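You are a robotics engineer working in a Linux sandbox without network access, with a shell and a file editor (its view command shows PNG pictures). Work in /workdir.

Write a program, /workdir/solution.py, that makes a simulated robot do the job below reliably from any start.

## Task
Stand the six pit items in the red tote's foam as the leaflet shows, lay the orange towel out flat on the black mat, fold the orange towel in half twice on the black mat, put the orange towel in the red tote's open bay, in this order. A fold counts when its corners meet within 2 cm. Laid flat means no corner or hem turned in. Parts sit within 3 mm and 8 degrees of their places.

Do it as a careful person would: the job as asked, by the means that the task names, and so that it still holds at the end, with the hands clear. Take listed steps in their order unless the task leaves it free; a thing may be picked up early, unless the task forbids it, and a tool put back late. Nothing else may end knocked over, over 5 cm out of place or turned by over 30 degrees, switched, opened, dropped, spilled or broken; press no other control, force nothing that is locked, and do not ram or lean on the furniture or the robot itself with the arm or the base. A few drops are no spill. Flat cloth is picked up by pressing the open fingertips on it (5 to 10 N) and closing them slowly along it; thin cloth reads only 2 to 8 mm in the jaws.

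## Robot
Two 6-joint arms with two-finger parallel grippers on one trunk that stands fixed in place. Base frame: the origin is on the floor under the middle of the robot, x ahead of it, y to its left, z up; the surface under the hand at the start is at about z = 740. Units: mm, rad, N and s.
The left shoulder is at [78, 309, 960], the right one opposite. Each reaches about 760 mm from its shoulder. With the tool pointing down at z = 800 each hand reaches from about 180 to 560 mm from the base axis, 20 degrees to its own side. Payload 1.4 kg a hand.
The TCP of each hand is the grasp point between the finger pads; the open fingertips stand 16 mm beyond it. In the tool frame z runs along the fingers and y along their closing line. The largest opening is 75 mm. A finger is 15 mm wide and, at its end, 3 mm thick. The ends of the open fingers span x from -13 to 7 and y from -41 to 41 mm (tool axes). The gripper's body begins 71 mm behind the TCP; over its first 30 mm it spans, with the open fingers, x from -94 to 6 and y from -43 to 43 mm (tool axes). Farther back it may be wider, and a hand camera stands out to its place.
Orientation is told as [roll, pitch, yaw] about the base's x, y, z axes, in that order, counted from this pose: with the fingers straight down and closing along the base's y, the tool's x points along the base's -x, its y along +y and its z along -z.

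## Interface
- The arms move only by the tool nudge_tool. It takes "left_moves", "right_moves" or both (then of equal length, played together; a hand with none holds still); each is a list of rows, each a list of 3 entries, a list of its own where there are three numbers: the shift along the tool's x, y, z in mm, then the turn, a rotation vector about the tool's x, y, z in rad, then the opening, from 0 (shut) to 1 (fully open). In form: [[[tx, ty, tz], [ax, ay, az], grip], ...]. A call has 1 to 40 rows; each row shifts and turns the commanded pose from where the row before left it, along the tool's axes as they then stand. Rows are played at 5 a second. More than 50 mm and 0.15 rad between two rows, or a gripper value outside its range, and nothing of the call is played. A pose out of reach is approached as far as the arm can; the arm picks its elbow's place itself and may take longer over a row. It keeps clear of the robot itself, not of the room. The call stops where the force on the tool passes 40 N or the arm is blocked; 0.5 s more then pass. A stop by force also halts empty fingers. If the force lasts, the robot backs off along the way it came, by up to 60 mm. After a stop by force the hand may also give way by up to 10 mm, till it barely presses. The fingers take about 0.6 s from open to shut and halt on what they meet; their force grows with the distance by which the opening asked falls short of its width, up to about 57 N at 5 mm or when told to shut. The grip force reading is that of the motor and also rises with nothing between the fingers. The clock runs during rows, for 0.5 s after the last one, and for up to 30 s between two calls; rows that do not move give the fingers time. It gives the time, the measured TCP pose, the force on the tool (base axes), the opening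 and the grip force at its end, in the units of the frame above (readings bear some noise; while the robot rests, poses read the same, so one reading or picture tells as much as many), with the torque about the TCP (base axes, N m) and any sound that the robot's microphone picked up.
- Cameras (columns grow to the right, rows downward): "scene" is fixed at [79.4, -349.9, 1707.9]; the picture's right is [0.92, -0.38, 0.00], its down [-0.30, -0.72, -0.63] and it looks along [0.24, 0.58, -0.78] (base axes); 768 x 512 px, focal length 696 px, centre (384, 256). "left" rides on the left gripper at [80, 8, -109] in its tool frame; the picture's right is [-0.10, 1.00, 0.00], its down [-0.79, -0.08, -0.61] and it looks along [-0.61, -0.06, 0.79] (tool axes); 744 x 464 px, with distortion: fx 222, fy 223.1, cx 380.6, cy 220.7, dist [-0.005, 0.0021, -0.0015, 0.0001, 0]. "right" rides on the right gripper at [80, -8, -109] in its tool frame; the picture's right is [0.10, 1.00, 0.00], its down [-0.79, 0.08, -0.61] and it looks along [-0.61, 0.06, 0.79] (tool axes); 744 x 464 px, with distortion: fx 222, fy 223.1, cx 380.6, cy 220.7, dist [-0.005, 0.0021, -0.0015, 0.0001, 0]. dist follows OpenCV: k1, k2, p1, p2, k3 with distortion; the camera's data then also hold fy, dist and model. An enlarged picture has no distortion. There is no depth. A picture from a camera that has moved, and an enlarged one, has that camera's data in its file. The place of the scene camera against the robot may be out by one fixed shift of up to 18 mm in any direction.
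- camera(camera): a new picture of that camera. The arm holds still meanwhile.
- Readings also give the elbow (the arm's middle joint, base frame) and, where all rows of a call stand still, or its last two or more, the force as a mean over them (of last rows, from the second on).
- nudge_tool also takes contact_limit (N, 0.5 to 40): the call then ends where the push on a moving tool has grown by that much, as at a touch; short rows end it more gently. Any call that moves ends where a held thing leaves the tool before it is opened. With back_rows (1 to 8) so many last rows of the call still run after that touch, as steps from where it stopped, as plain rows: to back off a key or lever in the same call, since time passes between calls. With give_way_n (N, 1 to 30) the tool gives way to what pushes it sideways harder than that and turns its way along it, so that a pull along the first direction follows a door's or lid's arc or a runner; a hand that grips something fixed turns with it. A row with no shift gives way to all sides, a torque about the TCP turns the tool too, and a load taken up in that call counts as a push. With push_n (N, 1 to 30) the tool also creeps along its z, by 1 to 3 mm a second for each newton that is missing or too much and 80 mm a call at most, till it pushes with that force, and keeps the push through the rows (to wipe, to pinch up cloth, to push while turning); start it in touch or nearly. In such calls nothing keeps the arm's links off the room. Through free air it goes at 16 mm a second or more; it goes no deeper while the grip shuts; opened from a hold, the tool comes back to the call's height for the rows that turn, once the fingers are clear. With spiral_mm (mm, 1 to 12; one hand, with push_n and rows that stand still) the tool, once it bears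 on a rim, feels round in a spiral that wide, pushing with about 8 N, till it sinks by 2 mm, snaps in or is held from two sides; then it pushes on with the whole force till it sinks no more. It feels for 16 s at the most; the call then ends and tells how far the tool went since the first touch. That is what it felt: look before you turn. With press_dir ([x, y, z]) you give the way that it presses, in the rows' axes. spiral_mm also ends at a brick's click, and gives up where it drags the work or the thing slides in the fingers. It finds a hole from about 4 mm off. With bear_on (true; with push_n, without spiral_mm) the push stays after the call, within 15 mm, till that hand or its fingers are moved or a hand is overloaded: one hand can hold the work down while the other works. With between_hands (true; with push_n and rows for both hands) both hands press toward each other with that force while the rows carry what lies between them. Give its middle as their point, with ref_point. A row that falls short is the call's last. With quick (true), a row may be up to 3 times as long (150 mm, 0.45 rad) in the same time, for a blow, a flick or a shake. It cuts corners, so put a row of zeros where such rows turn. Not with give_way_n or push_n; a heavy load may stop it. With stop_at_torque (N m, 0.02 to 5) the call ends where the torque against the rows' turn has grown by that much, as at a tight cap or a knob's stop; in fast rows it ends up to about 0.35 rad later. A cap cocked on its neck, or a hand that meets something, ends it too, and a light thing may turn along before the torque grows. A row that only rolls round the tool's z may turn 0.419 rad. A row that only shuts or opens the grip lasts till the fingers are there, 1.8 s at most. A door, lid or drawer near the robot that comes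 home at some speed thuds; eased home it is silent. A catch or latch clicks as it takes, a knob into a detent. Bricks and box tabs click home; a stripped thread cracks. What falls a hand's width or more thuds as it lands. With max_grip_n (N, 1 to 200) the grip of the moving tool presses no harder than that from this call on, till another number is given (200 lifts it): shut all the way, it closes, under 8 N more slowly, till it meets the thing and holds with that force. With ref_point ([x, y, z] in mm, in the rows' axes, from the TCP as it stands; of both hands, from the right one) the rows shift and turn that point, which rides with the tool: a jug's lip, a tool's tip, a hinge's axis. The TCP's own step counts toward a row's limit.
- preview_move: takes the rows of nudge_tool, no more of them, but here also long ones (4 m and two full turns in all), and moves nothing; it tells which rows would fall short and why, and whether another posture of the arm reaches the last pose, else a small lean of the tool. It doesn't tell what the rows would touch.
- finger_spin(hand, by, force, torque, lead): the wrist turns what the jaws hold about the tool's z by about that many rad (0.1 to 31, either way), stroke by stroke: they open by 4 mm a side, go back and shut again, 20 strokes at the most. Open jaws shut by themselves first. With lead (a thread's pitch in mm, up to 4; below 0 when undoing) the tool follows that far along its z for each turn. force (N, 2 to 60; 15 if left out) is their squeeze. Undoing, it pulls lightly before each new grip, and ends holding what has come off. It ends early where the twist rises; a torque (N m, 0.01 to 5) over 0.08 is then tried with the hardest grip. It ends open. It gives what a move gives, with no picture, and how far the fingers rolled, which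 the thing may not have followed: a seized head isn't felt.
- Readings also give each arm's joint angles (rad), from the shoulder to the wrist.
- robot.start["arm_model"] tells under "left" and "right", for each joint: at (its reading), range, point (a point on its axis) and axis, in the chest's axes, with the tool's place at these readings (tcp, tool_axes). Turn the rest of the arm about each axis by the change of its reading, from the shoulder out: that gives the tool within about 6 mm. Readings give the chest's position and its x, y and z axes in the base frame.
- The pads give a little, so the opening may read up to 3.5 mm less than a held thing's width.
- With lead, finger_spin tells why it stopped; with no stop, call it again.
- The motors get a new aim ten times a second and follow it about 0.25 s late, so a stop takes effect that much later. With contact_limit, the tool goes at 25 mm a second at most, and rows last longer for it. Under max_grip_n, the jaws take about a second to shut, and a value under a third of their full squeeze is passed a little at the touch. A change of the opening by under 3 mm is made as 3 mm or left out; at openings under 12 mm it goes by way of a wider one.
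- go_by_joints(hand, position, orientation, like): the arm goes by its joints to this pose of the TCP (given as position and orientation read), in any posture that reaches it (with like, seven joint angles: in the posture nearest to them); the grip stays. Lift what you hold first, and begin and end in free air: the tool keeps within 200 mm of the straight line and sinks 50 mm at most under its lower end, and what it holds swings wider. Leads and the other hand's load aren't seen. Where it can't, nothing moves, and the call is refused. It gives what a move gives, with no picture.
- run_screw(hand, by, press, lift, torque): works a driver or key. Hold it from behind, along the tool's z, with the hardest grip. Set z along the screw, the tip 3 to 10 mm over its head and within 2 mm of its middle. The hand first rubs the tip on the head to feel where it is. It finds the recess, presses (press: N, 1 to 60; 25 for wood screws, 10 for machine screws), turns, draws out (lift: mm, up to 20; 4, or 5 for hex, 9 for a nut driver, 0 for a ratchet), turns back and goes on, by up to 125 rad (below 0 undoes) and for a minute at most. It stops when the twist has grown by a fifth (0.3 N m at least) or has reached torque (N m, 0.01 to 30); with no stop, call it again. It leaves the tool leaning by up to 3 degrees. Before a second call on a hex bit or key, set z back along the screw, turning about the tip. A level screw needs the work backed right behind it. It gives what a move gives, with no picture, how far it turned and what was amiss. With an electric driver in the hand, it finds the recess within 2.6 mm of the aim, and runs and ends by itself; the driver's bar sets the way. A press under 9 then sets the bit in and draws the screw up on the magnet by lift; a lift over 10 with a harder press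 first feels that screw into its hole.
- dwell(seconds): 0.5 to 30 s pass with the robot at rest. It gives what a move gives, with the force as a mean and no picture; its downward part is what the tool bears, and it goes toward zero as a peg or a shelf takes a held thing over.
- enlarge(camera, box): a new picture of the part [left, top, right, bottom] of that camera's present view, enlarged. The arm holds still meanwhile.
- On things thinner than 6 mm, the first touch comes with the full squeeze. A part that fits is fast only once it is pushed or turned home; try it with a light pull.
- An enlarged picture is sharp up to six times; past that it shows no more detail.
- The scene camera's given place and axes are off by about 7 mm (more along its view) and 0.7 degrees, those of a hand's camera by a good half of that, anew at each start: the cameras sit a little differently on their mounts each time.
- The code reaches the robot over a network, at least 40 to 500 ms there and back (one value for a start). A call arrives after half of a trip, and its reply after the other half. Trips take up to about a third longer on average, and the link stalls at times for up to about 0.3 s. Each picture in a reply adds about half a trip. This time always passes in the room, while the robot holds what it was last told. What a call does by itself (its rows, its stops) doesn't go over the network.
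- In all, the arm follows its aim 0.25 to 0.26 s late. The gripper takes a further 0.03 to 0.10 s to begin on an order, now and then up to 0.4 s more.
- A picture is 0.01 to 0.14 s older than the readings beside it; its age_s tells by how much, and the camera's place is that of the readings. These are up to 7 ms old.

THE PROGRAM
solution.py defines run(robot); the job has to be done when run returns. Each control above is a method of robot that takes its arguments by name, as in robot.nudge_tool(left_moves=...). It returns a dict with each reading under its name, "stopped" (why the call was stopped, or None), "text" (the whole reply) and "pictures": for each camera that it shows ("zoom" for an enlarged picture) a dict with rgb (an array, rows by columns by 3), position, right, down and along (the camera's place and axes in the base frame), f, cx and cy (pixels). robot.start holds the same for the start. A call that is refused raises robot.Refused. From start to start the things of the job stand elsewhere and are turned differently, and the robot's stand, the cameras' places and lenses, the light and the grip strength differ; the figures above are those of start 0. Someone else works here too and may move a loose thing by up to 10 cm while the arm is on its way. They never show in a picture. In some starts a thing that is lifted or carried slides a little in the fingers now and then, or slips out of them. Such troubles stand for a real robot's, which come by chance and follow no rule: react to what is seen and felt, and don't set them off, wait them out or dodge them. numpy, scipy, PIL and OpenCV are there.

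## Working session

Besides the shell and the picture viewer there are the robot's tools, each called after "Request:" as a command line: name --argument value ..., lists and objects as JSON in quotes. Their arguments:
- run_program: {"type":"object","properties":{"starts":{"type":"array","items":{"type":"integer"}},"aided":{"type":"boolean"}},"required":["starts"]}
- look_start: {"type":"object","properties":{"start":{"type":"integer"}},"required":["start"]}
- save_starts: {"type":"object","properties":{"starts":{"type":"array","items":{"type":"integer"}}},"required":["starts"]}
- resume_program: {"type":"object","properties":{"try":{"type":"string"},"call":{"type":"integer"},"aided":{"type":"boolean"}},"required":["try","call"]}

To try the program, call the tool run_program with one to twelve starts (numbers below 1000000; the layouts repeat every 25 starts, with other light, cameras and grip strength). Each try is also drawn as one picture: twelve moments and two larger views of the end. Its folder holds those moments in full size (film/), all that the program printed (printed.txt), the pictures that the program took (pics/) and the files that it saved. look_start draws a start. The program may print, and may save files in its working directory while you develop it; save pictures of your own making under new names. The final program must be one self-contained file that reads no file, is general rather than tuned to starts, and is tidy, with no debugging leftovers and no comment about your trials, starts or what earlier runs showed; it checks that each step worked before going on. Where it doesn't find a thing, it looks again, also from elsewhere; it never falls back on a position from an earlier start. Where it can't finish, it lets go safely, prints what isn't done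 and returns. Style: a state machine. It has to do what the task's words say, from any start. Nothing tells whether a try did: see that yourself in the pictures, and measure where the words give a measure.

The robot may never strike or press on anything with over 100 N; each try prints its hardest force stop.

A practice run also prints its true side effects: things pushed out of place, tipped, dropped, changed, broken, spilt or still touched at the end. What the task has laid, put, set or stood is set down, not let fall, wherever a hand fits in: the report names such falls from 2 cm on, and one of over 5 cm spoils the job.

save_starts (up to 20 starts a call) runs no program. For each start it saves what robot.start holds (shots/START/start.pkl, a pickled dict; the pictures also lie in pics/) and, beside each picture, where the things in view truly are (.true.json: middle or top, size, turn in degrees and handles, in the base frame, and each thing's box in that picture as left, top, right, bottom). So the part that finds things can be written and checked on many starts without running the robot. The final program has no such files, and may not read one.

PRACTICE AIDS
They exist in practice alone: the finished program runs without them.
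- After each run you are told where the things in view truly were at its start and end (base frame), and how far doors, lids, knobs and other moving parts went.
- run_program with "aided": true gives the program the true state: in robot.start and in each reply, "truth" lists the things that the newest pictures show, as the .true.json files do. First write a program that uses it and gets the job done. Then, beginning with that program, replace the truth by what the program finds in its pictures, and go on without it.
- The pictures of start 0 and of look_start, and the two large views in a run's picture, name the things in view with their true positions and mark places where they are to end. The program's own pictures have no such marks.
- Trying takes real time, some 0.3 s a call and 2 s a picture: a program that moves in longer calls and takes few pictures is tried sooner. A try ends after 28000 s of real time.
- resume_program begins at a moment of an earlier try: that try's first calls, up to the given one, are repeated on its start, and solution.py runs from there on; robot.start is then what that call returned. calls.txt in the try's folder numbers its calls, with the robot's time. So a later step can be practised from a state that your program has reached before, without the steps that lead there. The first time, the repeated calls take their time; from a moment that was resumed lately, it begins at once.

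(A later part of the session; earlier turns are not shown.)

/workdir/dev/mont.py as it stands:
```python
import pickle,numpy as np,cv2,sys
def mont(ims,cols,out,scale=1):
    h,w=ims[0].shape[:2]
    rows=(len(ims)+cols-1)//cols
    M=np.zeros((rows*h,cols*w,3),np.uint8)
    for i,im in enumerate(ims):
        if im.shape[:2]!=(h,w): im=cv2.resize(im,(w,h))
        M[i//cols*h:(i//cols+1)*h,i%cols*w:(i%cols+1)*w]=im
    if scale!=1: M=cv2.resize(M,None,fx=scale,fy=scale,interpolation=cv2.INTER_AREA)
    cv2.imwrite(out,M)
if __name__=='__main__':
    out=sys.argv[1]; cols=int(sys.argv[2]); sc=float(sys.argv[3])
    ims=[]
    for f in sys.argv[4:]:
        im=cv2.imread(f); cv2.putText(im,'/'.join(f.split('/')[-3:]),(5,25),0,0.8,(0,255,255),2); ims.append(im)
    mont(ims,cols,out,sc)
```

View /tmp/m.png

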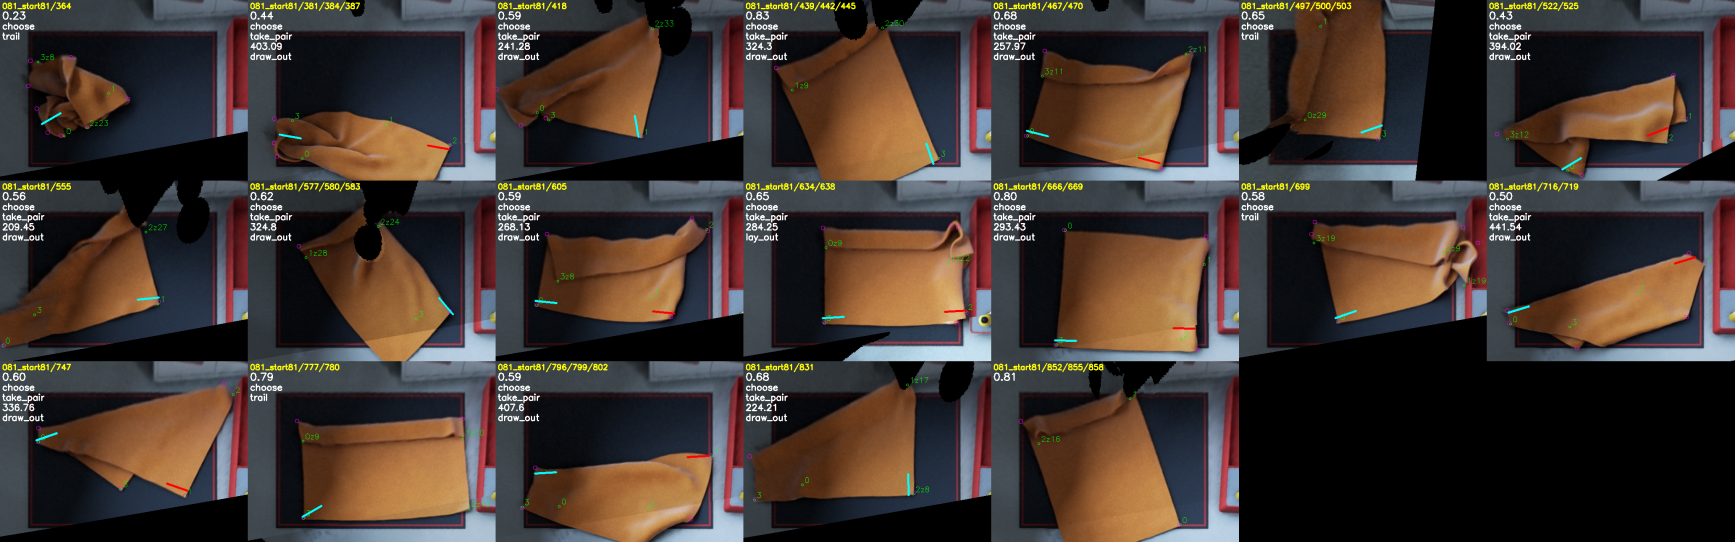

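```bash
cd /workdir/dev; ./T 081_start90 200 | sed -n '/STATE take_hem/,$p' | head -14; ./T 081_start84 200 | grep -v check_seat | sed -n '/green/,$p' | tail -40 | cut -c1-170 | awk '!s[$0]++' | head -40; cat off.py
```

```text
STATE take_hem call 401 real 948
 corner [-162 -196] true-seen [-2,3,3]
 corner [-160 195] true-seen [3,-4,3]
 UNSEEN corner [-162 -196] true-seen [-2,3,3]
Setback: the right hand does not get the towel's corner.
STATE recover call 403 real 953
STATE inspect call 405 real 958
 BOX 0.96 [-21 -3] [399 283] (-162,-195 0.2T) (-159,195 1.9T) (113,194 0.0T) (108,-204 0.2T)
TOWEL [[-164,-193,3],[-157,191,3],[112,193,7],[107,-204,3]] 0.98
 NEAT 0 True cut [7,3,10,10]
STATE take_hem call 412 real 974
 corner [-162 -195] true-seen [-2,2,3]
 corner [-159 195] true-seen [2,-4,3]
 UNSEEN corner [-162 -195] true-seen [-2,2,3]
Setback: no grasp takes the green battery tin to its pocket.
STATE recover green battery tin (array([ 15.6,-118.8, 17 ]),1.0,0) call 236 real 399
STATE choose green battery tin (array([ 15.6,-118.8, 17 ]),1.0,0) call 236 real 399
STATE recover green battery tin (array([ 15.6,-118.8, 17 ]),1.0,0) call 236 real 402
STATE choose green battery tin (array([ 15.6,-118.8, 17 ]),1.0,0) call 236 real 402
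STATE recover green battery tin (array([ 15.6,-118.8, 17 ]),1.0,0) call 236 real 404
STATE choose green battery tin (array([ 15.6,-118.8, 17 ]),1.0,0) call 236 real 404
STATE recover green battery tin (array([ 15.6,-118.8, 17 ]),1.0,0) call 236 real 407
STATE choose green battery tin (array([ 15.6,-118.8, 17 ]),1.0,0) call 236 real 407
STATE recover green battery tin (array([ 15.6,-118.8, 17 ]),1.0,0) call 236 real 410
STATE choose green battery tin (array([ 15.6,-118.8, 17 ]),1.0,0) call 236 real 410
STATE recover green battery tin (array([ 15.6,-118.8, 17 ]),1.0,0) call 236 real 412
STATE choose green battery tin (array([ 15.6,-118.8, 17 ]),1.0,0) call 236 real 412
STATE recover green battery tin (array([ 15.6,-118.8, 17 ]),1.0,0) call 236 real 414
STATE choose green battery tin (array([ 15.6,-118.8, 17 ]),1.0,0) call 236 real 414
STATE recover green battery tin (array([ 15.6,-118.8, 17 ]),1.0,0) call 236 real 416
STATE choose green battery tin (array([ 15.6,-118.8, 17 ]),1.0,0) call 236 real 416
PLAN clear wheel tube left lean 7.51 7.5 w 32 True [-120.96 -57.23 -0.01] [ 0 -0 1] -> [ -95.85 -330.39 12 ] [-0 -0 1] 0.16
STATE hover clear wheel tube (array([-120.9, -57.3, 24 ]),67.0,0) call 236 real 416
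 find clear wheel tube 0.77 [-121.35 -56.18 23.72] [0 0 1] (array([-120.9, -57.3, 24 ]),67.0,0)
STATE pick clear wheel tube (array([-120.9, -57.3, 24 ]),67.0,0) call 240 real 430
STATE carry_over clear wheel tube (array([-125.9, -58 , 48 ]),67.0,2) call 250 real 438
 refit clear wheel tube 69 0.84 [ 0.08 -0 -0.04] [ 0.31 -0.19 -0.59] mid [ -95.04 -335.81 69.41] tilt 0.36 (array([ -94.8,-336.6, 70 ]),23.0,1)
 refit clear wheel tube 69 0.84 [ 0.08 0 -0.04] [ 0.32 -0.2 -0.61] mid [ -95.03 -335.81 69.39] tilt 0.36 (array([ -94.8,-336.6, 70 ]),23.0,1)
 refit clear wheel tube 69 0.84 [ 0.01 -0 -0.04] [-0 -0 -0] mid [ -95.03 -335.82 69.39] tilt 0.36 (array([ -94.8,-336.6, 70 ]),23.0,1)
STATE insert clear wheel tube (array([ -94.8,-336.6, 70 ]),23.0,1) call 253 real 446
 refit clear wheel tube 70 0.84 [ 0.04 0.02 -0 ] [-0 0.01 0.01] mid [ -95.95 -329.64 53.91] tilt 0.86 (array([ -96.2,-330.9, 55 ]),23.0,1)
 refit clear wheel tube 71 0.86 [ 0 -0 -0] [ 0 -0 -0] mid [ -95.95 -329.64 53.91] tilt 0.86 (array([ -96.2,-330.9, 55 ]),23.0,1)
STATE release clear wheel tube (array([ -95.5,-330.2, 38 ]),23.0,0) call 263 real 458
STATE choose clear wheel tube (array([ -95.5,-330.2, 37 ]),23.0,1) call 267 real 470
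STATE finish clear wheel tube (array([ -95.5,-330.2, 37 ]),23.0,1) call 267 real 470
STATE slide_tote_back clear wheel tube (array([ -95.5,-330.2, 37 ]),23.0,1) call 275 real 484
Not done: stand the green battery tin in the foam; lay the towel flat; fold the towel; fold the towel again; put the towel in the bay.
import pickle,json,glob,time,sys
from lib import *
from mont import mont
np.set_printoptions(suppress=True,linewidth=200)
def wt(T,name):
    m=T['black mat']; W=inverse(flat_pose(m['top'][0],m['top'][1],np.radians(m['yaw']+90),742.)); t=T[name]
    if 'own_corners' in t: return carry(W,np.array(t['own_corners']))
    c=carry(W,np.array([t['centre']]))[0]; return flat_pose(c[0],c[1],np.radians(t['yaw']-m['yaw']-90),t['foot_top_z'][0]-742)
class FakeRobot:
    Refused=ValueError
    def __init__(s,d): s.start=d
def start(s):
    import os
    fn=f'/tmp/st{s}.pkl'
    d=pickle.load(open(f'/workdir/shots/{s}/start.pkl','rb')); T={}
    for f in glob.glob(f'/workdir/shots/{s}/pics/*.true.json'):
        for t in json.load(open(f))['things']: T[t['name']]=t
    rig=Rig(FakeRobot(d)); pics=[Picture(d['pictures'][c],c) for c in('scene','left','right')]
    if os.path.exists(fn):
        rig.calibration,X=pickle.load(open(fn,'rb'))
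        for p,x in zip(pics,X): p.frame,p.hidden,p.locked=x
        return rig,pics,T
    rig.calibrate(pics)
    pickle.dump((rig.calibration,[(p.frame,p.hidden,p.locked) for p in pics]),open(fn,'wb'))
    return rig,pics,T
def loadpic(f):
    d=pickle.load(open(f,'rb'))
    p=Picture(dict(rgb=cv2.imdecode(d['rgb'],1),f=d['focal'][0],fy=d['focal'][1],cx=d['centre'][0]+.5,cy=d['centre'][1]+.5,dist=d['dist'],right=[1,0,0],down=[0,1,0],along=[0,0,1],position=[0,0,0]),d['camera'])
    p.frame=d['frame']; p.hidden=cv2.imdecode(d['hidden'],0); p.locked=d['locked']; p.d=d; p.orange=towel_pixels(p); p.covered=cv2.imdecode(d['covered'],0) if 'covered' in d else cv2.dilate(p.hidden,np.ones((9,9)))
    add_bleached(p); return p
def bgr(p): return np.ascontiguousarray(p.rgb[...,::-1].astype(np.uint8))
def rig_at(f):
    """offline rig at a saved picture: run/call"""
    run,n=f.split('/'); p=loadpic(glob.glob(f'/workdir/runs/{run}/p{int(n):03d}*.pkl')[0]); d=p.d; r={}
    for h in HANDS:
        T=inverse(d['base'])@d['tools'][h]; q=solve_joints(h,T)[0]
        r[h+'_position']=T[:3,3]; r[h+'_orientation']=Rotation.from_matrix(T[:3,:3]@TOOL_DOWN).as_euler('xyz'); r[h+'_gripper_width']=d['widths'][h]; r[h+'_joint angles']=np.insert(q,2,0)
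    rig=Rig(FakeRobot(r)); rig.calibration=Calibration((0,0,0)); rig.calibration.first_stand=d['base']; rig.calibration.move_tote([*d['tote'][:2,3],heading(d['tote'][:,0])])
    return rig,p
def seat_all(rig,names=None):
    P=Packer(rig)
    for n in names or ITEMS: P.note(ITEMS[n],rig.pocket(ITEMS[n])); rig.filled.add(n)
    return P
```

```bash
cd /workdir; cat src/30_rig.py
```

```text
# ---------------------------------------------------------------- moving and looking

NEVER = 1e3
NO_LAYER = 0.8


@dataclass
class Block:
    """An upright obstacle: the pose of its foot, its radius or half sides, and its height."""
    frame: np.ndarray
    half: tuple
    height: float
    hollow: bool = False

    @property
    def top(self):
        return self.frame[2, 3] + self.height

    def across(self, points):
        """Level distance from the obstacle's side."""
        local = (points - self.frame[:3, 3]) @ self.frame[:3, :2]
        if len(self.half) == 1:
            return length(local) - self.half[0]
        across = corner_distance(abs(local[..., 0]) - self.half[0], abs(local[..., 1]) - self.half[1])
        return abs(across + 1.5) - 1.5 if self.hollow else across

    def corners(self, spacing=10):
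        foot = outline(self.half, spacing)[0]
        return carry(self.frame, np.vstack([at_height(foot, 0.0), at_height(foot, self.height)]))


@dataclass
class Heap:
    """An upright obstacle over a convex outline that runs anticlockwise."""
    foot: np.ndarray
    top: float

    def across(self, points):
        outward = unit(np.roll(self.foot, -1, 0) - self.foot)[:, ::-1] * [1, -1]
        return (points[..., :2] @ outward.T - np.sum(self.foot * outward, 1)).max(-1)

    def corners(self):
        return np.vstack([at_height(self.foot, 0.0), at_height(self.foot, self.top / 2)])


def corner_distance(a, b):
    """Signed distance from a right-angled corner, given those from its two sides."""
    return np.hypot(np.maximum(a, 0), np.maximum(b, 0)) + np.minimum(np.maximum(a, b), 0)


def room_distance(points):
    """Distance to what stands round the mat: sill, window, leaflet, and the next table's things."""
    x, y, z = np.moveaxis(points, -1, 0)
    sill = np.maximum(320 - y, z - 140)
    window = 385 - y
    leaflet = np.maximum(np.maximum(0.9 * (172 + 0.45 * z - x), y - 40), z - 270)
    next_table = np.maximum(y + 565, z - 80)
    return np.minimum(np.minimum(sill, window), np.minimum(leaflet, next_table))


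def between(a, b, speed, turn_speed=0.12):
    """Poses on the straight way from a to b, one for each row."""
    twist = twist_between(a, b)
    count = int(np.ceil(max(length(twist[3:]) / speed, length(twist[:3]) / turn_speed, 1)))
    return [twisted(a, twist * (i + 1) / count) for i in range(count)]


class Rig:
    """The robot, moved and read in the world frame."""

    def __init__(self, robot):
        self.robot = robot
        self.readings = dict(robot.start)
        self.aim = {hand: self.read(hand) for hand in HANDS}
        self.opening = {hand: min(self.width(hand), FULL_OPENING) for hand in HANDS}
        self.calibration = None
        self.blocks = {}
        self.filled = set()
        self.load = dict.fromkeys(HANDS)
        self.pressed = set()
        self.lenses = {}

    def call(self, control, **arguments):
        try:
            reply = getattr(self.robot, control)(**arguments)
        except self.robot.Refused as refusal:
            raise StepFailed(f"{control} was refused: {refusal}") from refusal
        self.readings.update(reply)
        return reply

    def read(self, hand):
        turn = Rotation.from_euler("xyz", self.readings[hand + "_orientation"]).as_matrix()
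        return pose(self.readings[hand + "_position"], turn @ TOOL_DOWN)

    def joints(self, hand):
        return np.delete(self.readings[hand + "_joint angles"], 2)

    def width(self, hand):
        return self.readings[hand + "_gripper_width"]

    def tool(self, hand):
        return self.calibration.true_pose(hand, self.read(hand), self.joints(hand))

    def root(self, hand):
        return carry(self.calibration.base, arm_root(hand)[None])[0]

    def solve(self, hand, tools):
        return solve_joints(hand, inverse(self.calibration.base) @ tools)

    def hand_points(self, hand, opening=None):
        """Tool-frame points and radii of the hand as it is, with its load, or of the bare hand at an opening."""
        points, radii = hand_balls(self.width(hand) if opening is None else opening)
        if self.load[hand] is None or opening is not None:
            return points, radii
        return np.vstack([points, self.load[hand]]), np.r_[radii, np.zeros(len(self.load[hand]))]

    def body(self, hand, q, opening=None):
        """World points and radii of the whole arm and of what it holds."""
        arm, arm_radii = arm_balls(hand, q)
        points, radii = self.hand_points(hand, opening)
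        points = np.concatenate([carry(link_frames(hand, q)[6], points), arm], -2)
        return carry(self.calibration.base, points), np.r_[radii, arm_radii]

    def bulk(self, hand, q):
        """A few large balls round the arm, for keeping the two arms apart."""
        arm, radii = arm_balls(hand, q)
        balls = np.vstack([HAND_BALLS, [(-5, 0, -5, 25), (-25, 35, -55, 40), (-25, -35, -55, 40), (-60, 0, -85, 55)]])
        frames = link_frames(hand, q)
        points = np.concatenate([carry(frames[6], balls[:, :3]), carry(frames[0], -np.outer((0, 60), UP)), arm], -2)
        return carry(self.calibration.base, points), np.r_[balls[:, 3], 65, 65, radii]

    def arms_apart(self, hand, q, other_q):
        (a, a_radii), (b, b_radii) = self.bulk(hand, q), self.bulk(OTHER[hand], other_q)
        return (length(a[..., :, None, :] - b[..., None, :, :]) - a_radii[:, None] - b_radii).min((-1, -2))

    def crowding(self, hand, q):
        """What it costs to come near the other arm while that holds something and cannot make way."""
        return 0.1 * np.maximum(60 - self.arms_apart(hand, q, self.joints(OTHER[hand])), 0) * self.holds(OTHER[hand])

    def pocket(self, item):
        return self.calibration.tote @ flat_pose(*item.middle, 0, POCKET_FLOOR)

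    def obstacles(self):
        base, tote = self.calibration.base, self.calibration.tote
        return {"trunk": Block(base @ pose([45, 0, 790]), (132, 442), 67),
                "mast": Block(base @ pose([-30, 0, 850]), (60,), 1000),
                "rim": Block(tote, tuple(TOTE_HALF), RIM_TOP, hollow=True),
                "foam": Block(tote @ flat_pose(*FOAM_MIDDLE, 0), tuple(FOAM_HALF), FOAM_TOP), **self.blocks}

    def distance(self, points, spare=()):
        """Distance from points to the nearest obstacle that is not spared."""
        nearest = room_distance(points)
        if "table" not in spare:
            nearest = np.minimum(nearest, points[..., 2])
        for name, block in self.obstacles().items():
            if name not in spare:
                nearest = np.minimum(nearest, corner_distance(block.across(points), points[..., 2] - block.top))
        return nearest

    def pose_costs(self, hand, tools, opening, spare=()):
        """How awkward each tool pose is for working on the table; NEVER or more where it cannot be taken."""
        costs = np.full(tools.shape[:-2], NEVER)
        lean = np.arccos(np.clip(-tools[..., 2, 2], -1, 1))
        index = np.nonzero(lean < 1.0)
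        q, margin = self.solve(hand, tools[index])
        margin = np.minimum(margin, self.solve(hand, shifted(tools[index], 50 * UP))[1] + 0.1)
        index, q, margin = tuple(axis[margin > 0.05] for axis in index), q[margin > 0.05], margin[margin > 0.05]
        points, radii = self.body(hand, q, opening)
        floor = (self.distance(points, (*spare, *self.blocks)) - radii).min(-1)
        room = (self.distance(points, (*spare, "table", "foam", "rim", "towel")) - radii).min(-1)
        costs[index] = (lean[index] ** 2 + 6 * np.maximum(0.25 - margin, 0) + 0.1 * abs(q[:, 5])
                        + 0.02 * np.maximum(7 - room, 0) ** 2 + NEVER * ((floor < 0) | (room < -5)))
        if "towel" in self.blocks and "towel" not in spare:
            costs[index] += 0.03 * np.maximum(-(self.distance(points, spare) - radii).min(-1), 0)
        return costs

    def clearance(self, hand, q, spare=(), opening=None):
        points, radii = self.body(hand, q, opening)
        return (self.distance(points, spare) - radii).min(-1)

    def play(self, aims, openings=None, **options):
        """Plays base-frame aims row by row; tells why the robot stopped, or None."""
        count = max(len(way) for way in aims.values())
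        for first in range(0, count, 40):
            moves, reached = {}, dict(self.aim)
            for hand, way in aims.items():
                rows = moves[hand + "_moves"] = []
                widths = np.broadcast_to((openings or {}).get(hand, self.opening[hand]), count)
                for i in range(first, min(first + 40, count)):
                    goal = way[min(i, len(way) - 1)]
                    step = inverse(reached[hand]) @ goal
                    reached[hand], self.opening[hand] = goal, float(np.clip(widths[i], 0, FULL_OPENING))
                    rows.append([step[:3, 3].tolist(), to_rotvec(step[:3, :3]).tolist(),
                                 self.opening[hand] / FULL_OPENING])
            reply = self.call("nudge_tool", **moves, **options)
            for hand in aims:
                self.aim[hand] = reached[hand]
                if reply["stopped"] or f"{hand} hand out of reach" in reply["text"] or "push_n" in options:
                    self.aim[hand] = self.read(hand)
                    self.pressed.add(hand)
            if reply["stopped"]:
                return reply["stopped"]
        return None

    def hang_free(self, hand):
        """Once a hand that pressed on something or strayed is in free air again, its aim is where it is."""
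        behind = twist_between(self.aim[hand], self.read(hand))
        if hand in self.pressed or length(behind[3:]) > 28 or length(behind[:3]) > 0.1:
            self.aim[hand] = self.read(hand)
            self.pressed.discard(hand)

    def move(self, hand, goal, speed=30, opening=None, **options):
        """Takes one hand straight to a world pose, at so many mm a row."""
        way = between(self.aim[hand], self.calibration.reading_for(hand, goal), speed)
        return self.play({hand: way}, None if opening is None else {hand: opening}, **options)

    def shift(self, hand, by, speed=20, **options):
        """Shifts the hand's aim by a world vector."""
        goal = shifted(self.aim[hand], np.asarray(by) @ self.calibration.base[:3, :3])
        return self.play({hand: between(self.aim[hand], goal, speed)}, **options)

    def lower(self, hand, goal, limit=12):
        """Takes a hand down to a world pose, keeping its present lag; tells whether it met something. The joints'
        friction may stop it too, so it goes on more gently for as long as it gets ahead."""
        left = np.inf
        for force in (limit, limit / 2, limit / 2):
            miss = twist_between(self.read(hand), self.calibration.reading_for(hand, goal))
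            if length(miss[3:]) > left - 4:
                break
            left = length(miss[3:])
            if not self.play({hand: between(self.aim[hand], twisted(self.aim[hand], miss), 5)}, contact_limit=force):
                return False
        return True

    def lift(self, hand, by, speed=12):
        """Raises a hand until it truly has risen, however deep its aim lay."""
        top = self.tool(hand)[2, 3] + by
        for _ in range(5):
            self.shift(hand, (top - self.tool(hand)[2, 3]) * UP, speed)
            if self.tool(hand)[2, 3] > top - by / 3:
                break
        self.hang_free(hand)

    def settle(self, hand, goal, within=0.6, tries=5):
        """Works the soft, sticky joints up to a nearby pose."""
        for _ in range(tries):
            miss = twist_between(self.read(hand), self.calibration.reading_for(hand, goal))
            if length(miss[3:] * [1, 1, 0.6]) < within and length(miss[:3]) < 0.02:
                return
            aim = twisted(self.aim[hand], miss * np.repeat([0.5, 0.9], 3))
            self.play({hand: between(self.aim[hand], aim, 10) + [aim]})

    def grip(self, hand, opening, rows=1, **options):
        widths = np.linspace(min(self.width(hand), FULL_OPENING), opening, rows + 1)[1:]
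        return self.play({hand: [self.aim[hand]] * rows}, {hand: widths}, **options)

    def holds(self, hand):
        return self.load[hand] is not None and self.width(hand) > NO_LAYER

    def let_go(self, hand):
        """Sets down what the hand holds, opens the fingers, wide for cloth, and, if the hand is low, raises it."""
        if self.holds(hand):
            self.lower(hand, shifted(self.tool(hand), -self.tool(hand)[2, 3] * UP), limit=9)
        self.load[hand] = None
        if self.opening[hand] < 1:
            self.grip(hand, self.width(hand) + (16 if self.width(hand) > 10 else 50), rows=3)
        height = self.tool(hand)[2, 3]
        if height < 95:
            self.lift(hand, 115 - height, speed=20)

    def route(self, hand, goal_q, spare=()):
        """Postures on a clear way through the joints' space."""
        start, other_q = self.joints(hand), self.joints(OTHER[hand])
        share = np.linspace(0, 1, 25)[:, None]
        straight = start + share * (goal_q - start)
        rng = np.random.default_rng(0)

        def room(q):
            return np.min([self.clearance(hand, q, spare), self.arms_apart(hand, q, other_q),
                           shoulder_gap(hand, link_frames(hand, q)[6])], 0)

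        ends = room(np.array([start, goal_q]))
        need = np.minimum(25, np.minimum(ends[0] - 1 + 120 * share[:, 0], ends[1] - 1 + 120 * share[::-1, 0]))
        bow, shape = np.zeros((2, 6)), np.sin(np.pi * share * [1, 2])
        for size, count in ((0, 1), (0.2, 60), (0.3, 80), (0.3, 80), (0.2, 80)):
            bows = bow + size * rng.normal(size=(count, 2, 6)) * [[1], [0.4]] * [0.5, 1, 1, 1, 0.5, 0.3]
            bows[0] = bow
            ways = np.clip(straight + shape @ bows, np.minimum(JOINT_LOW + 0.02, straight),
                           np.maximum(JOINT_HIGH - 0.02, straight))
            lack = np.maximum(need - room(ways), 0)
            best = np.argmin(lack.sum(1) + 3 * length(bows.reshape(count, -1)))
            bow = bows[best]
            if lack[best].max() < 1:
                return ways[best]
        if (room(ways[best]) < np.minimum(need, 8)).any():
            raise StepFailed(f"the {hand} arm has no clear way")
        return ways[best]

    def travel(self, hand, goal, opening=None, spare=(), speed=45):
        """Takes one hand through free air to a world pose."""
        self.hang_free(hand)
        goal_q, margin = solve_joints(hand, self.calibration.reading_for(hand, goal))
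        if margin < -0.25:
            raise StepFailed(f"the {hand} arm does not reach")
        way = self.route(hand, np.clip(goal_q, JOINT_LOW + 0.01, JOINT_HIGH - 0.01), spare)
        self.pass_through({hand: link_frames(hand, way[1:])[6]}, speed, opening)

    def glide(self, hand, goal, gap=15, speed=15):
        """Carries a load level and low, round or over what is in the way, so that it cannot fall far."""
        self.hang_free(hand)
        start, share = self.tool(hand), np.linspace(0, 1, 40)[:, None]
        turn = goal[:3, :3] @ start[:3, :3].T
        yaw = np.arctan2(turn[1, 0] - turn[0, 1], turn[0, 0] + turn[1, 1])
        tilts = from_rotvec(share * to_rotvec(turn_about(2, -yaw) @ turn)) @ start[:3, :3]
        turns = turn_about(2, share.T * [[yaw], [yaw - np.copysign(2 * np.pi, yaw)]]) @ tilts
        bows = np.random.default_rng(0).normal(size=(60, 2, 2)) * np.linspace(0, 90, 60)[:, None, None] * [[1], [0.5]]
        places = start[:3, 3] + share * (goal - start)[:3, 3] + at_height(np.sin(np.pi * share * [1, 2]) @ bows, 0.0)
        tools = pose(places[:, None], turns).reshape(-1, len(share), 4, 4)
        points, radii = self.hand_points(hand)
        points = carry(tools, points)
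        ground = np.zeros(points.shape[:-1])
        for block in self.obstacles().values():
            beside = block.across(points) - radii
            neared = (beside < np.maximum(beside[:, [0, -1]].min(1, keepdims=True) - 2, 3)).any(1, keepdims=True)
            ground = np.maximum(ground, (block.top + 5) * (neared & (beside < 22)))
        lift = maximum_filter1d(np.maximum(ground + radii + gap - points[..., 2], 0).max(-1), 3)
        tools[..., 2, 3] += lift
        q, margin = self.solve(hand, tools)
        room = np.minimum((room_distance(points + lift[..., None, None] * UP) - radii).min(-1),
                          self.arms_apart(hand, q, self.joints(OTHER[hand])))
        bad = (margin < np.minimum(0.15, margin[:, [0, -1]].min(1, keepdims=True) - 0.01).clip(0.02))
        bad |= (room < min(gap, room[:, [0, -1]].min() - 1))
        cost = np.sum(length(np.diff(tools[..., :3, 3], axis=1)) * (20 + lift[:, 1:]), 1) + 1e7 * bad.any(1)
        if cost.min() >= 1e7:
            return self.travel(hand, shifted(goal, 25 * UP), speed=speed)
        self.pass_through({hand: [self.calibration.reading_for(hand, tool) for tool in tools[cost.argmin()]]}, speed)

    def pass_through(self, marks, speed, opening=None, slack=35):
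        """Plays equally long chains of base-frame aims, one for each hand, at an even pace."""
        marks = {hand: [self.aim[hand], *way] for hand, way in marks.items()}
        steps = {hand: np.array([twist_between(a, b) for a, b in zip(way, way[1:])]) for hand, way in marks.items()}
        quick = bool(speed >= 50)
        pace = np.max([np.maximum(length(way[:, 3:]) / speed, length(way[:, :3]) / (0.4 if quick else 0.135))
                       for way in steps.values()], 0)
        time = np.r_[0, np.cumsum(pace + 1e-6)]
        rows = np.interp(np.linspace(0, time[-1], int(np.ceil(time[-1])) + 1)[1:-1], time, np.arange(len(time)))
        aims = {hand: [twisted(way[int(row)], steps[hand][int(row)] * (row % 1)) for row in rows] + way[-1:] * 2
                for hand, way in marks.items()}
        stopped = self.play(aims, None if opening is None else dict.fromkeys(marks, opening), quick=quick)
        for hand, way in marks.items():
            if stopped or length(self.read(hand)[:3, 3] - way[-1][:3, 3]) > slack:
                raise StepFailed(f"the {hand} arm fell short ({stopped or 'out of reach'})")

    def rest_pose(self, hand):
        """A raised pose near the arm's own shoulder that is clear of the room and of the work."""
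        swings = np.radians(np.arange(-50, 80, 10))
        q = np.tile([0, -0.55, 2.15, 1.2, np.pi / 2, 0], (len(swings), 1))
        q[:, 0] = -swings
        merit = np.minimum(self.clearance(hand, q), 50) - 10 * abs(swings - 0.45)
        return self.calibration.base @ link_frames(hand, q[merit.argmax()])[6]

    def rest(self, hand):
        goal = self.rest_pose(hand)
        if length(goal[:3, 3] - self.tool(hand)[:3, 3]) > 60:
            self.travel(hand, goal)

    def calibrate(self, pictures):
        """Starts the calibration from pictures of the present moment; tells whether they show the station."""
        mat = find_mat(pictures)
        if mat is None:
            return False

        def agreement(order):
            self.calibration = Calibration(mat, pictures[0].stated[:3, 2])
            for picture in order:
                if picture.camera != "scene":
                    self.calibration.see_fingers(picture, self.width(picture.camera))
                self.register(picture)
            return sum(picture.merit for picture in order)

        merit = agreement(max((pictures[i:] + pictures[:i] for i in range(len(pictures))), key=agreement))
        self.calibration.settled = True
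        return merit > 60

    def register(self, picture):
        """Finds the picture's true pose, with the robot's own parts masked out."""
        hand = picture.camera
        picture.hidden[:] = 0
        arm = () if hand == "scene" else (self.read(hand), self.joints(hand))
        picture.frame, _ = self.calibration.camera_frame(picture, *(arm or (None, None)))
        for other in HANDS:
            tool = self.tool(other)
            parts = [finger_points(self.width(other), side) for side in (1, -1)] + [BODY_CORNERS]
            if other == hand:
                parts = [piece for finger in parts[:2] for piece in (finger[:24], finger[18:])] + parts[2:]
                parts.append(np.array(list(itertools.product((-14, -44), (-32, 32), (-100, -175))), float))
            else:
                picture.hide_balls(*self.body(other, self.joints(other)))
            for points in parts:
                if other == hand or picture.depth(carry(tool, points)).min() > 30:
                    picture.hide_hull(carry(tool, points), 1.0 if other == hand else 6)
        trunk = self.obstacles()["trunk"].corners(spacing=20)
        if (picture.depth(trunk) > 20).any():
            picture.hide_hull(trunk[picture.depth(trunk) > 20], 0)
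        by_robot = picture.hidden.copy()
        loads = [carry(self.tool(other), load) for other, load in self.load.items() if load is not None]
        for points in loads + [block.corners() for name, block in self.blocks.items() if name != "towel"]:
            if len(points) and picture.depth(points).min() > 20:
                picture.hide_hull(points, 2)
        picture.covered = cv2.dilate(picture.hidden, np.ones((9, 9)))
        picture.orange = towel_pixels(picture)
        picture.hidden[cv2.dilate(cv2.erode(picture.orange, np.ones((5, 5))), np.ones((9, 9))) > 0.5] = 255
        self.calibration.see_station(picture, *arm, filled=self.filled)
        self.blocks.update({name: block_of(ITEMS[name], self.pocket(ITEMS[name])) for name in self.filled})
        picture.hidden = by_robot
        add_bleached(picture)
        return picture

    def snapshot(self, camera):
        self.lenses[camera] = self.call("camera", camera=camera)["pictures"][camera]
        return Picture(self.lenses[camera], camera)

    def look(self, camera, around=None, margin=15):
        """A registered picture; enlarged round the given world points, if any."""
        if around is None or camera == "scene":
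            lens = self.register(self.snapshot(camera))
            if around is None:
                return lens
        else:
            lens = Picture(self.lenses[camera], camera)
            lens.frame, _ = self.calibration.camera_frame(lens, self.read(camera), self.joints(camera))
        pixels = np.clip(lens.project(around), 0, lens.size)
        low, high = pixels.min(0) - margin, pixels.max(0) + margin
        size = lens.size * np.clip(((high - low) / lens.size).max(), 1 / 5.5, 0.97)
        corner = np.clip((low + high - size) / 2, 0, lens.size - size)
        reply = self.call("enlarge", camera=camera, box=np.r_[corner, corner + size].astype(int).tolist())
        return self.register(Picture(reply["pictures"]["zoom"], camera))

    def viewpoint(self, hand, target, distance, steep=1.0, gaze=0.3):
        """A clear tool pose whose camera sees the target, ahead of the fingertips, from high above."""
        azimuth, lean, roll, far, ahead = (grid.ravel() for grid in np.meshgrid(
            heading(target - self.root(hand)) + np.radians([-30, -15, 0, 15, 30]), np.radians(np.arange(-18, 80, 8)),
            [0.0], distance * np.array([0.85, 1, 1.2, 1.5]), np.radians([12, 18, 24, 30])))
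        turn = tool_turn(azimuth, lean, roll)
        sight = np.column_stack([-np.sin(ahead), 0 * ahead, np.cos(ahead)]) * far[:, None]
        tools = pose(target - np.einsum("nij,nj->ni", turn, sight + camera_mount(hand)[:3, 3]), turn)
        q, margin = self.solve(hand, tools)
        cost = (steep * abs(lean + ahead) + abs(np.log(far / distance)) + 1.5 * abs(ahead - gaze)
                + 0.2 * abs(q[:, 5]) + 20 * np.maximum(0.1 - margin, 0)
                + 0.1 * np.maximum(35 - self.clearance(hand, q), 0) + self.crowding(hand, q))
        return tools[cost.argmin()]

    def nearest_hand(self, place):
        return min(HANDS, key=lambda hand: length(self.root(hand) - place))

    def lookouts(self):
        """Hands and the places that they look at in a search, nearest to where a hand is first."""
        targets = at_height(np.array([(0, -110), (-10, -390), (0, 130), (-130, -230), (130, -230)]), 0.0)
        pairs = [(hand, target) for hand in HANDS for target in targets if length(self.root(hand) - target) < 800]
        return sorted(pairs, key=lambda pair: length(self.tool(pair[0])[:3, 3] - pair[1]))

    def make_way(self, hand, goal):
        """Rests the other arm if it is free and near this hand's way to the goal."""
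        way = np.linspace(self.joints(hand), self.solve(hand, goal)[0], 8)
        if not self.holds(OTHER[hand]) and self.arms_apart(hand, way, self.joints(OTHER[hand])).min() < 70:
            self.rest(OTHER[hand])

    def go(self, hand, goal, **options):
        self.make_way(hand, goal)
        self.travel(hand, goal, **options)
```

```bash
cd /workdir; sed -n 1,260p src/40_items.py; cd dev; ./T 081_start84 200 | grep "^STATE\|PLAN\|Setback" | sed 's/ call.*//;s/(array//' | awk '!s[$0]++' | grep -n "green\|tote" | cut -c1-170 | head -30
```

```text
# ---------------------------------------------------------------- standing the items in the foam

ITEM_GRIP_N = 35
PICK_PLAY, RELEASE_PLAY = 16.0, 8.0
TOTE_ROOM_X, TOTE_ROOM_Y = 30.0, 26.0      # how far the tote can slide before it meets the leaflet or the mat


def grasps_of(item):
    """Tool poses in the item's frame, as [like turn of the item, kind of grasp], with each kind's width and cost."""
    kinds = []
    for azimuth in np.arange(0, 2 * np.pi / item.symmetry - 0.01, np.pi / 2):
        width = 2 * (item.half[0] if item.round else abs(turn_about(2, azimuth)[:2, 1] @ item.half))
        for lean, back in itertools.product(np.radians(np.arange(-180, 180, 7.5)), (0, 9)):
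            if width < FULL_OPENING - 10:
                tool = pose([0, -9 * (item.symmetry == 1), item.grip_height], tool_turn(azimuth, lean))
                kinds.append((tool @ pose([0, 0, -back]), round(width), back / 15 + width / 100))
    tools, widths, costs = map(np.array, zip(*kinds))
    return flat_pose(0, 0, np.arange(item.symmetry) * 2 * np.pi / item.symmetry)[:, None] @ tools, widths, costs


def block_of(item, frame):
    if frame[2, 2] > 0.95:
        return Block(frame, item.half, item.height)
    points = carry(frame, item.points)
    middle, sides, degrees = cv2.minAreaRect(np.float32(points[:, :2]))
    return Block(flat_pose(*middle, np.radians(degrees)), (sides[0] / 2, sides[1] / 2), points[:, 2].max())


def like_turn(item, frame, wanted):
    """Among the poses in which the item looks as in this one, the one turned most like the wanted pose."""
    count = 360 if item.round else item.symmetry
    frames = frame @ flat_pose(0, 0, np.arange(count) * 2 * np.pi / count)
    return frames[np.sum(frames[:, :3, :3] * wanted[:3, :3], (1, 2)).argmax()]


def leaning_poses(item, seat):
    """Poses in which the item leans on the rim of its pocket."""
    pivot = pose([0, 0, FOAM_TOP - POCKET_FLOOR])
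    turns = from_rotvec(np.vstack([at_height(tilt * ring(8), 0.0) for tilt in (0.25, 0.55, 0.85)]))
    frames = seat @ pivot @ pose(np.zeros(3), turns) @ inverse(pivot)
    return shifted(frames, np.outer(POCKET_FLOOR - carry(frames, item.points)[..., 2].min(1), UP))


@dataclass
class Transfer:
    """One pick and place; the grasp is the tool's pose in the item's frame."""
    hand: str
    grasp: np.ndarray
    width: float
    start: np.ndarray
    end: np.ndarray
    into_pocket: bool


class Packer:
    """States that stand the six items in the foam; each state gives the next one."""

    def __init__(self, rig):
        self.rig = rig
        self.poses = {}
        self.item = self.transfer = self.tote_home = None
        self.cramped, self.drawn_out = list(ITEMS.values()), False
        self.setbacks = Counter()
        self.chance = np.random.default_rng(0)

    def undone(self):
        return [f"stand the {name} in the foam" for name in ITEMS if name not in self.rig.filled]

    def begin(self):
        rig = self.rig
        pictures = [rig.look(camera, MAT_CORNERS, margin=8) for camera in ("scene",) + HANDS]
        self.tote_home = rig.calibration.tote
        self.survey(pictures, 0.5)
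        heap = towel_heap(pictures)
        if heap is not None:
            rig.blocks["towel"] = heap
        return self.choose

    def choose(self):
        waiting = [item for name, item in ITEMS.items() if name not in self.rig.filled and self.setbacks[name] < 12]
        if not waiting:
            return self.finish
        for self.item in waiting:
            if self.item.name not in self.poses:
                return self.search
        swept = self.swept_by_tote()
        in_the_way = [item for item in waiting
                      if swept is not None and swept.across(carry(self.poses[item.name], item.points)).min() < 0]
        if swept is not None and not in_the_way:
            return self.draw_tote_out
        self.item = (in_the_way or waiting)[0]
        self.transfer = self.plan(swept)
        return self.hover

    def search(self):
        rig, item = self.rig, self.item
        if self.setbacks[item.name]:
            self.check_seat(self.view_pocket(rig.pocket(item)), item)
            if item.name in self.poses:
                return self.choose
        for hand, target in rig.lookouts():
            rig.go(hand, rig.viewpoint(hand, target, 300), opening=FULL_OPENING)
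            rig.look(hand)
            picture = rig.look(hand, target + at_height(ring(8) * 190, 0.0))
            self.survey([picture], 0.6)
            sure, frame = find_item(picture, item, rig.calibration.tote, tipped=True)
            if sure > 0.3 and self.examine(hand, item, frame):
                return self.choose
        self.setbacks[item.name] += 5
        raise StepFailed(f"the {item.name} is nowhere to be seen")

    def hover(self):
        rig, item, transfer = self.rig, self.item, self.transfer
        tool = transfer.start @ transfer.grasp
        tool[2, 3] = carry(transfer.start, item.points)[:, 2].max() + FINGERTIP + 20
        rig.go(transfer.hand, tool, opening=FULL_OPENING)
        self.survey([rig.look(transfer.hand)], 0.68)
        if not self.examine(transfer.hand, item, self.poses[item.name]):
            raise StepFailed(f"the {item.name} is not where it was seen")
        self.note(item, like_turn(item, self.poses[item.name], transfer.start))
        if length(carry(self.poses[item.name] - transfer.start, item.points)).max() < 7 and item.name not in rig.filled:
            return self.pick
        self.setbacks[item.name] += 0.4
        return self.choose

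    def pick(self):
        rig, item, transfer, hand = self.rig, self.item, self.transfer, self.transfer.hand
        tool = self.poses[item.name] @ transfer.grasp
        rig.grip(hand, transfer.width + PICK_PLAY)
        rig.settle(hand, shifted(tool, (rig.tool(hand)[2, 3] - tool[2, 3] - 10) * UP), within=3.5, tries=3)
        if rig.lower(hand, tool):
            raise StepFailed(f"the fingers met something on their way down to the {item.name}")
        rig.settle(hand, tool, within=1.3, tries=3)
        rig.grip(hand, transfer.width - 1, rows=3, max_grip_n=ITEM_GRIP_N)
        rig.grip(hand, 0)
        if not -4.5 < rig.width(hand) - transfer.width < 2.5:
            raise StepFailed(f"the fingers did not close on the {item.name}")
        grasp = inverse(self.poses[item.name]) @ rig.tool(hand)
        across = carry(inverse(grasp), item.points)[:, 1]
        self.forget(item)
        self.hold(grasp @ pose([0, (across.min() + across.max()) / 2, 0]))
        rig.lift(hand, 25)
        return self.carry_over

    def carry_over(self):
        """Takes the item over its place, and again if that turns out to be elsewhere or is not made out."""
        rig, hand = self.rig, self.transfer.hand
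        for _ in range(3):
            self.check_hold()
            goal = self.end_tool(32 if self.transfer.into_pocket else 18)
            rig.make_way(hand, goal)
            rig.glide(hand, goal)
            if not self.look_in_hand() and self.transfer.into_pocket:
                rig.look("scene")
                rig.lift(hand, 40)
                rig.look(hand)
            elif length((self.end_tool() - goal)[:2, 3]) < 12:
                break
        return self.insert if self.transfer.into_pocket else self.set_down

    def insert(self):
        rig, hand = self.rig, self.transfer.hand
        depth = FOAM_TOP - POCKET_FLOOR
        for attempt in range(4):
            if rig.pose_costs(hand, self.end_tool(4)[None], rig.width(hand))[0] >= NEVER:
                raise StepFailed(f"the {self.item.name} sits badly in the fingers")
            rig.settle(hand, self.end_tool(depth + 7), within=1.5)
            self.look_in_hand()
            rig.settle(hand, self.end_tool(depth + 2), within=0.6)
            rig.shift(hand, -24 * UP, speed=3, contact_limit=8)
            if self.height_left() > 3.5:
                rig.shift(hand, -20 * UP, speed=3, contact_limit=6)
            if attempt and self.height_left() > 3.5:
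                rig.play({hand: [rig.aim[hand]] * 2}, push_n=8, spiral_mm=4, press_dir=(-rig.tool(hand)[2, :3]).tolist())
            self.check_hold()
            if self.height_left() < 7:
                return self.release
            rig.lift(hand, 22)
            rig.calibration.loosen("tote", [1, 1, 0.005])
        raise StepFailed(f"the {self.item.name} does not go into its pocket")

    def set_down(self):
        self.rig.settle(self.transfer.hand, self.end_tool(6), within=2, tries=3)
        self.rig.shift(self.transfer.hand, -14 * UP, speed=3, contact_limit=6)
        return self.release

    def release(self):
        rig, item, transfer, hand = self.rig, self.item, self.transfer, self.transfer.hand
        plays = [play for play in (24, 16, 12) if rig.clearance(hand, rig.joints(hand), ("table", "foam", "rim"),
                                                                transfer.width + play) > 2]
        rig.grip(hand, transfer.width + max(plays, default=RELEASE_PLAY), rows=3)
        rig.load[hand] = None
        rig.lift(hand, item.height + 15)
        rig.calibration.loosen("tote", [0.7, 0.7, 0.004])
        self.note(item, transfer.end)
        if transfer.into_pocket:
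            rig.filled.add(item.name)
        self.survey([rig.look(hand)], 0.68, but=item)
        if transfer.into_pocket and not self.check_seat(hand, item):
            raise StepFailed(f"the {item.name} is not seated")
        self.setbacks[item.name] += 0.6
        return self.choose

    def draw_tote_out(self):
        self.drag_tote(shifted(self.tote_home, self.tote_shift()), lift=6)
        self.cramped, self.drawn_out = [], True
        return self.choose

    def finish(self):
        rig = self.rig
        hand = self.view_pocket(rig.calibration.tote @ flat_pose(*FOAM_MIDDLE, 0, FOAM_TOP))
        seated = [self.check_seat(hand, ITEMS[name]) for name in sorted(rig.filled)]
        return self.slide_tote_back if all(seated) else self.choose

    def slide_tote_back(self):
        shift = (self.rig.calibration.tote - self.tote_home)[:3, 3]
        if self.drawn_out and length(shift) > 45 and self.setbacks["tote"] < 3:
            self.setbacks["tote"] += 1
            self.drag_tote(shifted(self.tote_home, [TOTE_ROOM_X, TOTE_ROOM_Y / 2, 0]), lift=0)
        return None

    def recover(self):
        """Sets down what is still held, lets go and rises."""
        rig = self.rig
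        if self.item is not None:
            self.setbacks[self.item.name] += 1
        for hand in HANDS:
            if rig.holds(hand) and self.transfer.into_pocket:
                return self.put_aside
            rig.let_go(hand)
        return self.choose if self.tote_home is not None else self.begin

    def put_aside(self):
        rig, transfer = self.rig, self.transfer
        transfer.into_pocket = False
        rig.lift(transfer.hand, 20)
        frames = self.relay_poses(replace(self.item, symmetry=1), False)
        costs = rig.pose_costs(transfer.hand, frames @ transfer.grasp, transfer.width + PICK_PLAY)
        transfer.end = frames[(costs + frames[:, 1, 3] / 500).argmin()]
        return self.carry_over

    def note(self, item, frame):
        self.poses[item.name] = frame
        self.rig.blocks[item.name] = block_of(item, frame)

    def forget(self, item):
        self.poses.pop(item.name, None)
        self.rig.blocks.pop(item.name, None)
        self.rig.filled.discard(item.name)

    def survey(self, pictures, least, but=None):
        """Notes the waiting items that the pictures show in a new place."""
        for name, item in ITEMS.items():
            if name not in self.rig.filled and item is not but:
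                sure, frame = max((find_item(picture, item, self.rig.calibration.tote) for picture in pictures),
                                  key=lambda match: match[0])
                if sure > least and (name not in self.poses or self.rig.blocks[name].across(frame[:3, 3]) > 0):
                    self.note(item, frame)

    def examine(self, hand, item, frame):
25:STATE draw_tote_out clear wheel tube ([-120.9, -57.3, 24 ]),67.0,0)
55:PLAN green battery tin left lean 22.49 22.5 w 32 False [ 0.81 -49.24 -0.06] [-0 0 1] -> [ 15 -120 0] [-0 -0 1] 1.52
56:STATE hover green battery tin ([ 1.4,-49.5, 17 ]),3.0,0)
57:STATE pick green battery tin ([ 1.4,-49.5, 17 ]),3.0,0)
58:STATE carry_over green battery tin ([ -4.2,-50.9, 44 ]),3.0,2)
59:STATE set_down green battery tin ([ 17 ,-111.7, 39 ]),0.0,1)
60:STATE release green battery tin ([ 15.6,-118.8, 18 ]),0.0,1)
61:STATE choose green battery tin ([ 15.6,-118.8, 17 ]),1.0,0)
62:PLAN green battery tin right lean -7.5 -7.5 w 32 True [ 15 -120 0] [-0 -0 1] -> [ -94.05 -396.18 12 ] [-0 -0 1] 0.05
63:STATE hover green battery tin ([ 15.6,-118.8, 17 ]),1.0,0)
64:Setback: no grasp takes the green battery tin to its pocket.
65:STATE recover green battery tin ([ 15.6,-118.8, 17 ]),1.0,0)
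74:STATE slide_tote_back clear wheel tube ([ -95.5,-330.2, 37 ]),23.0,1)
```

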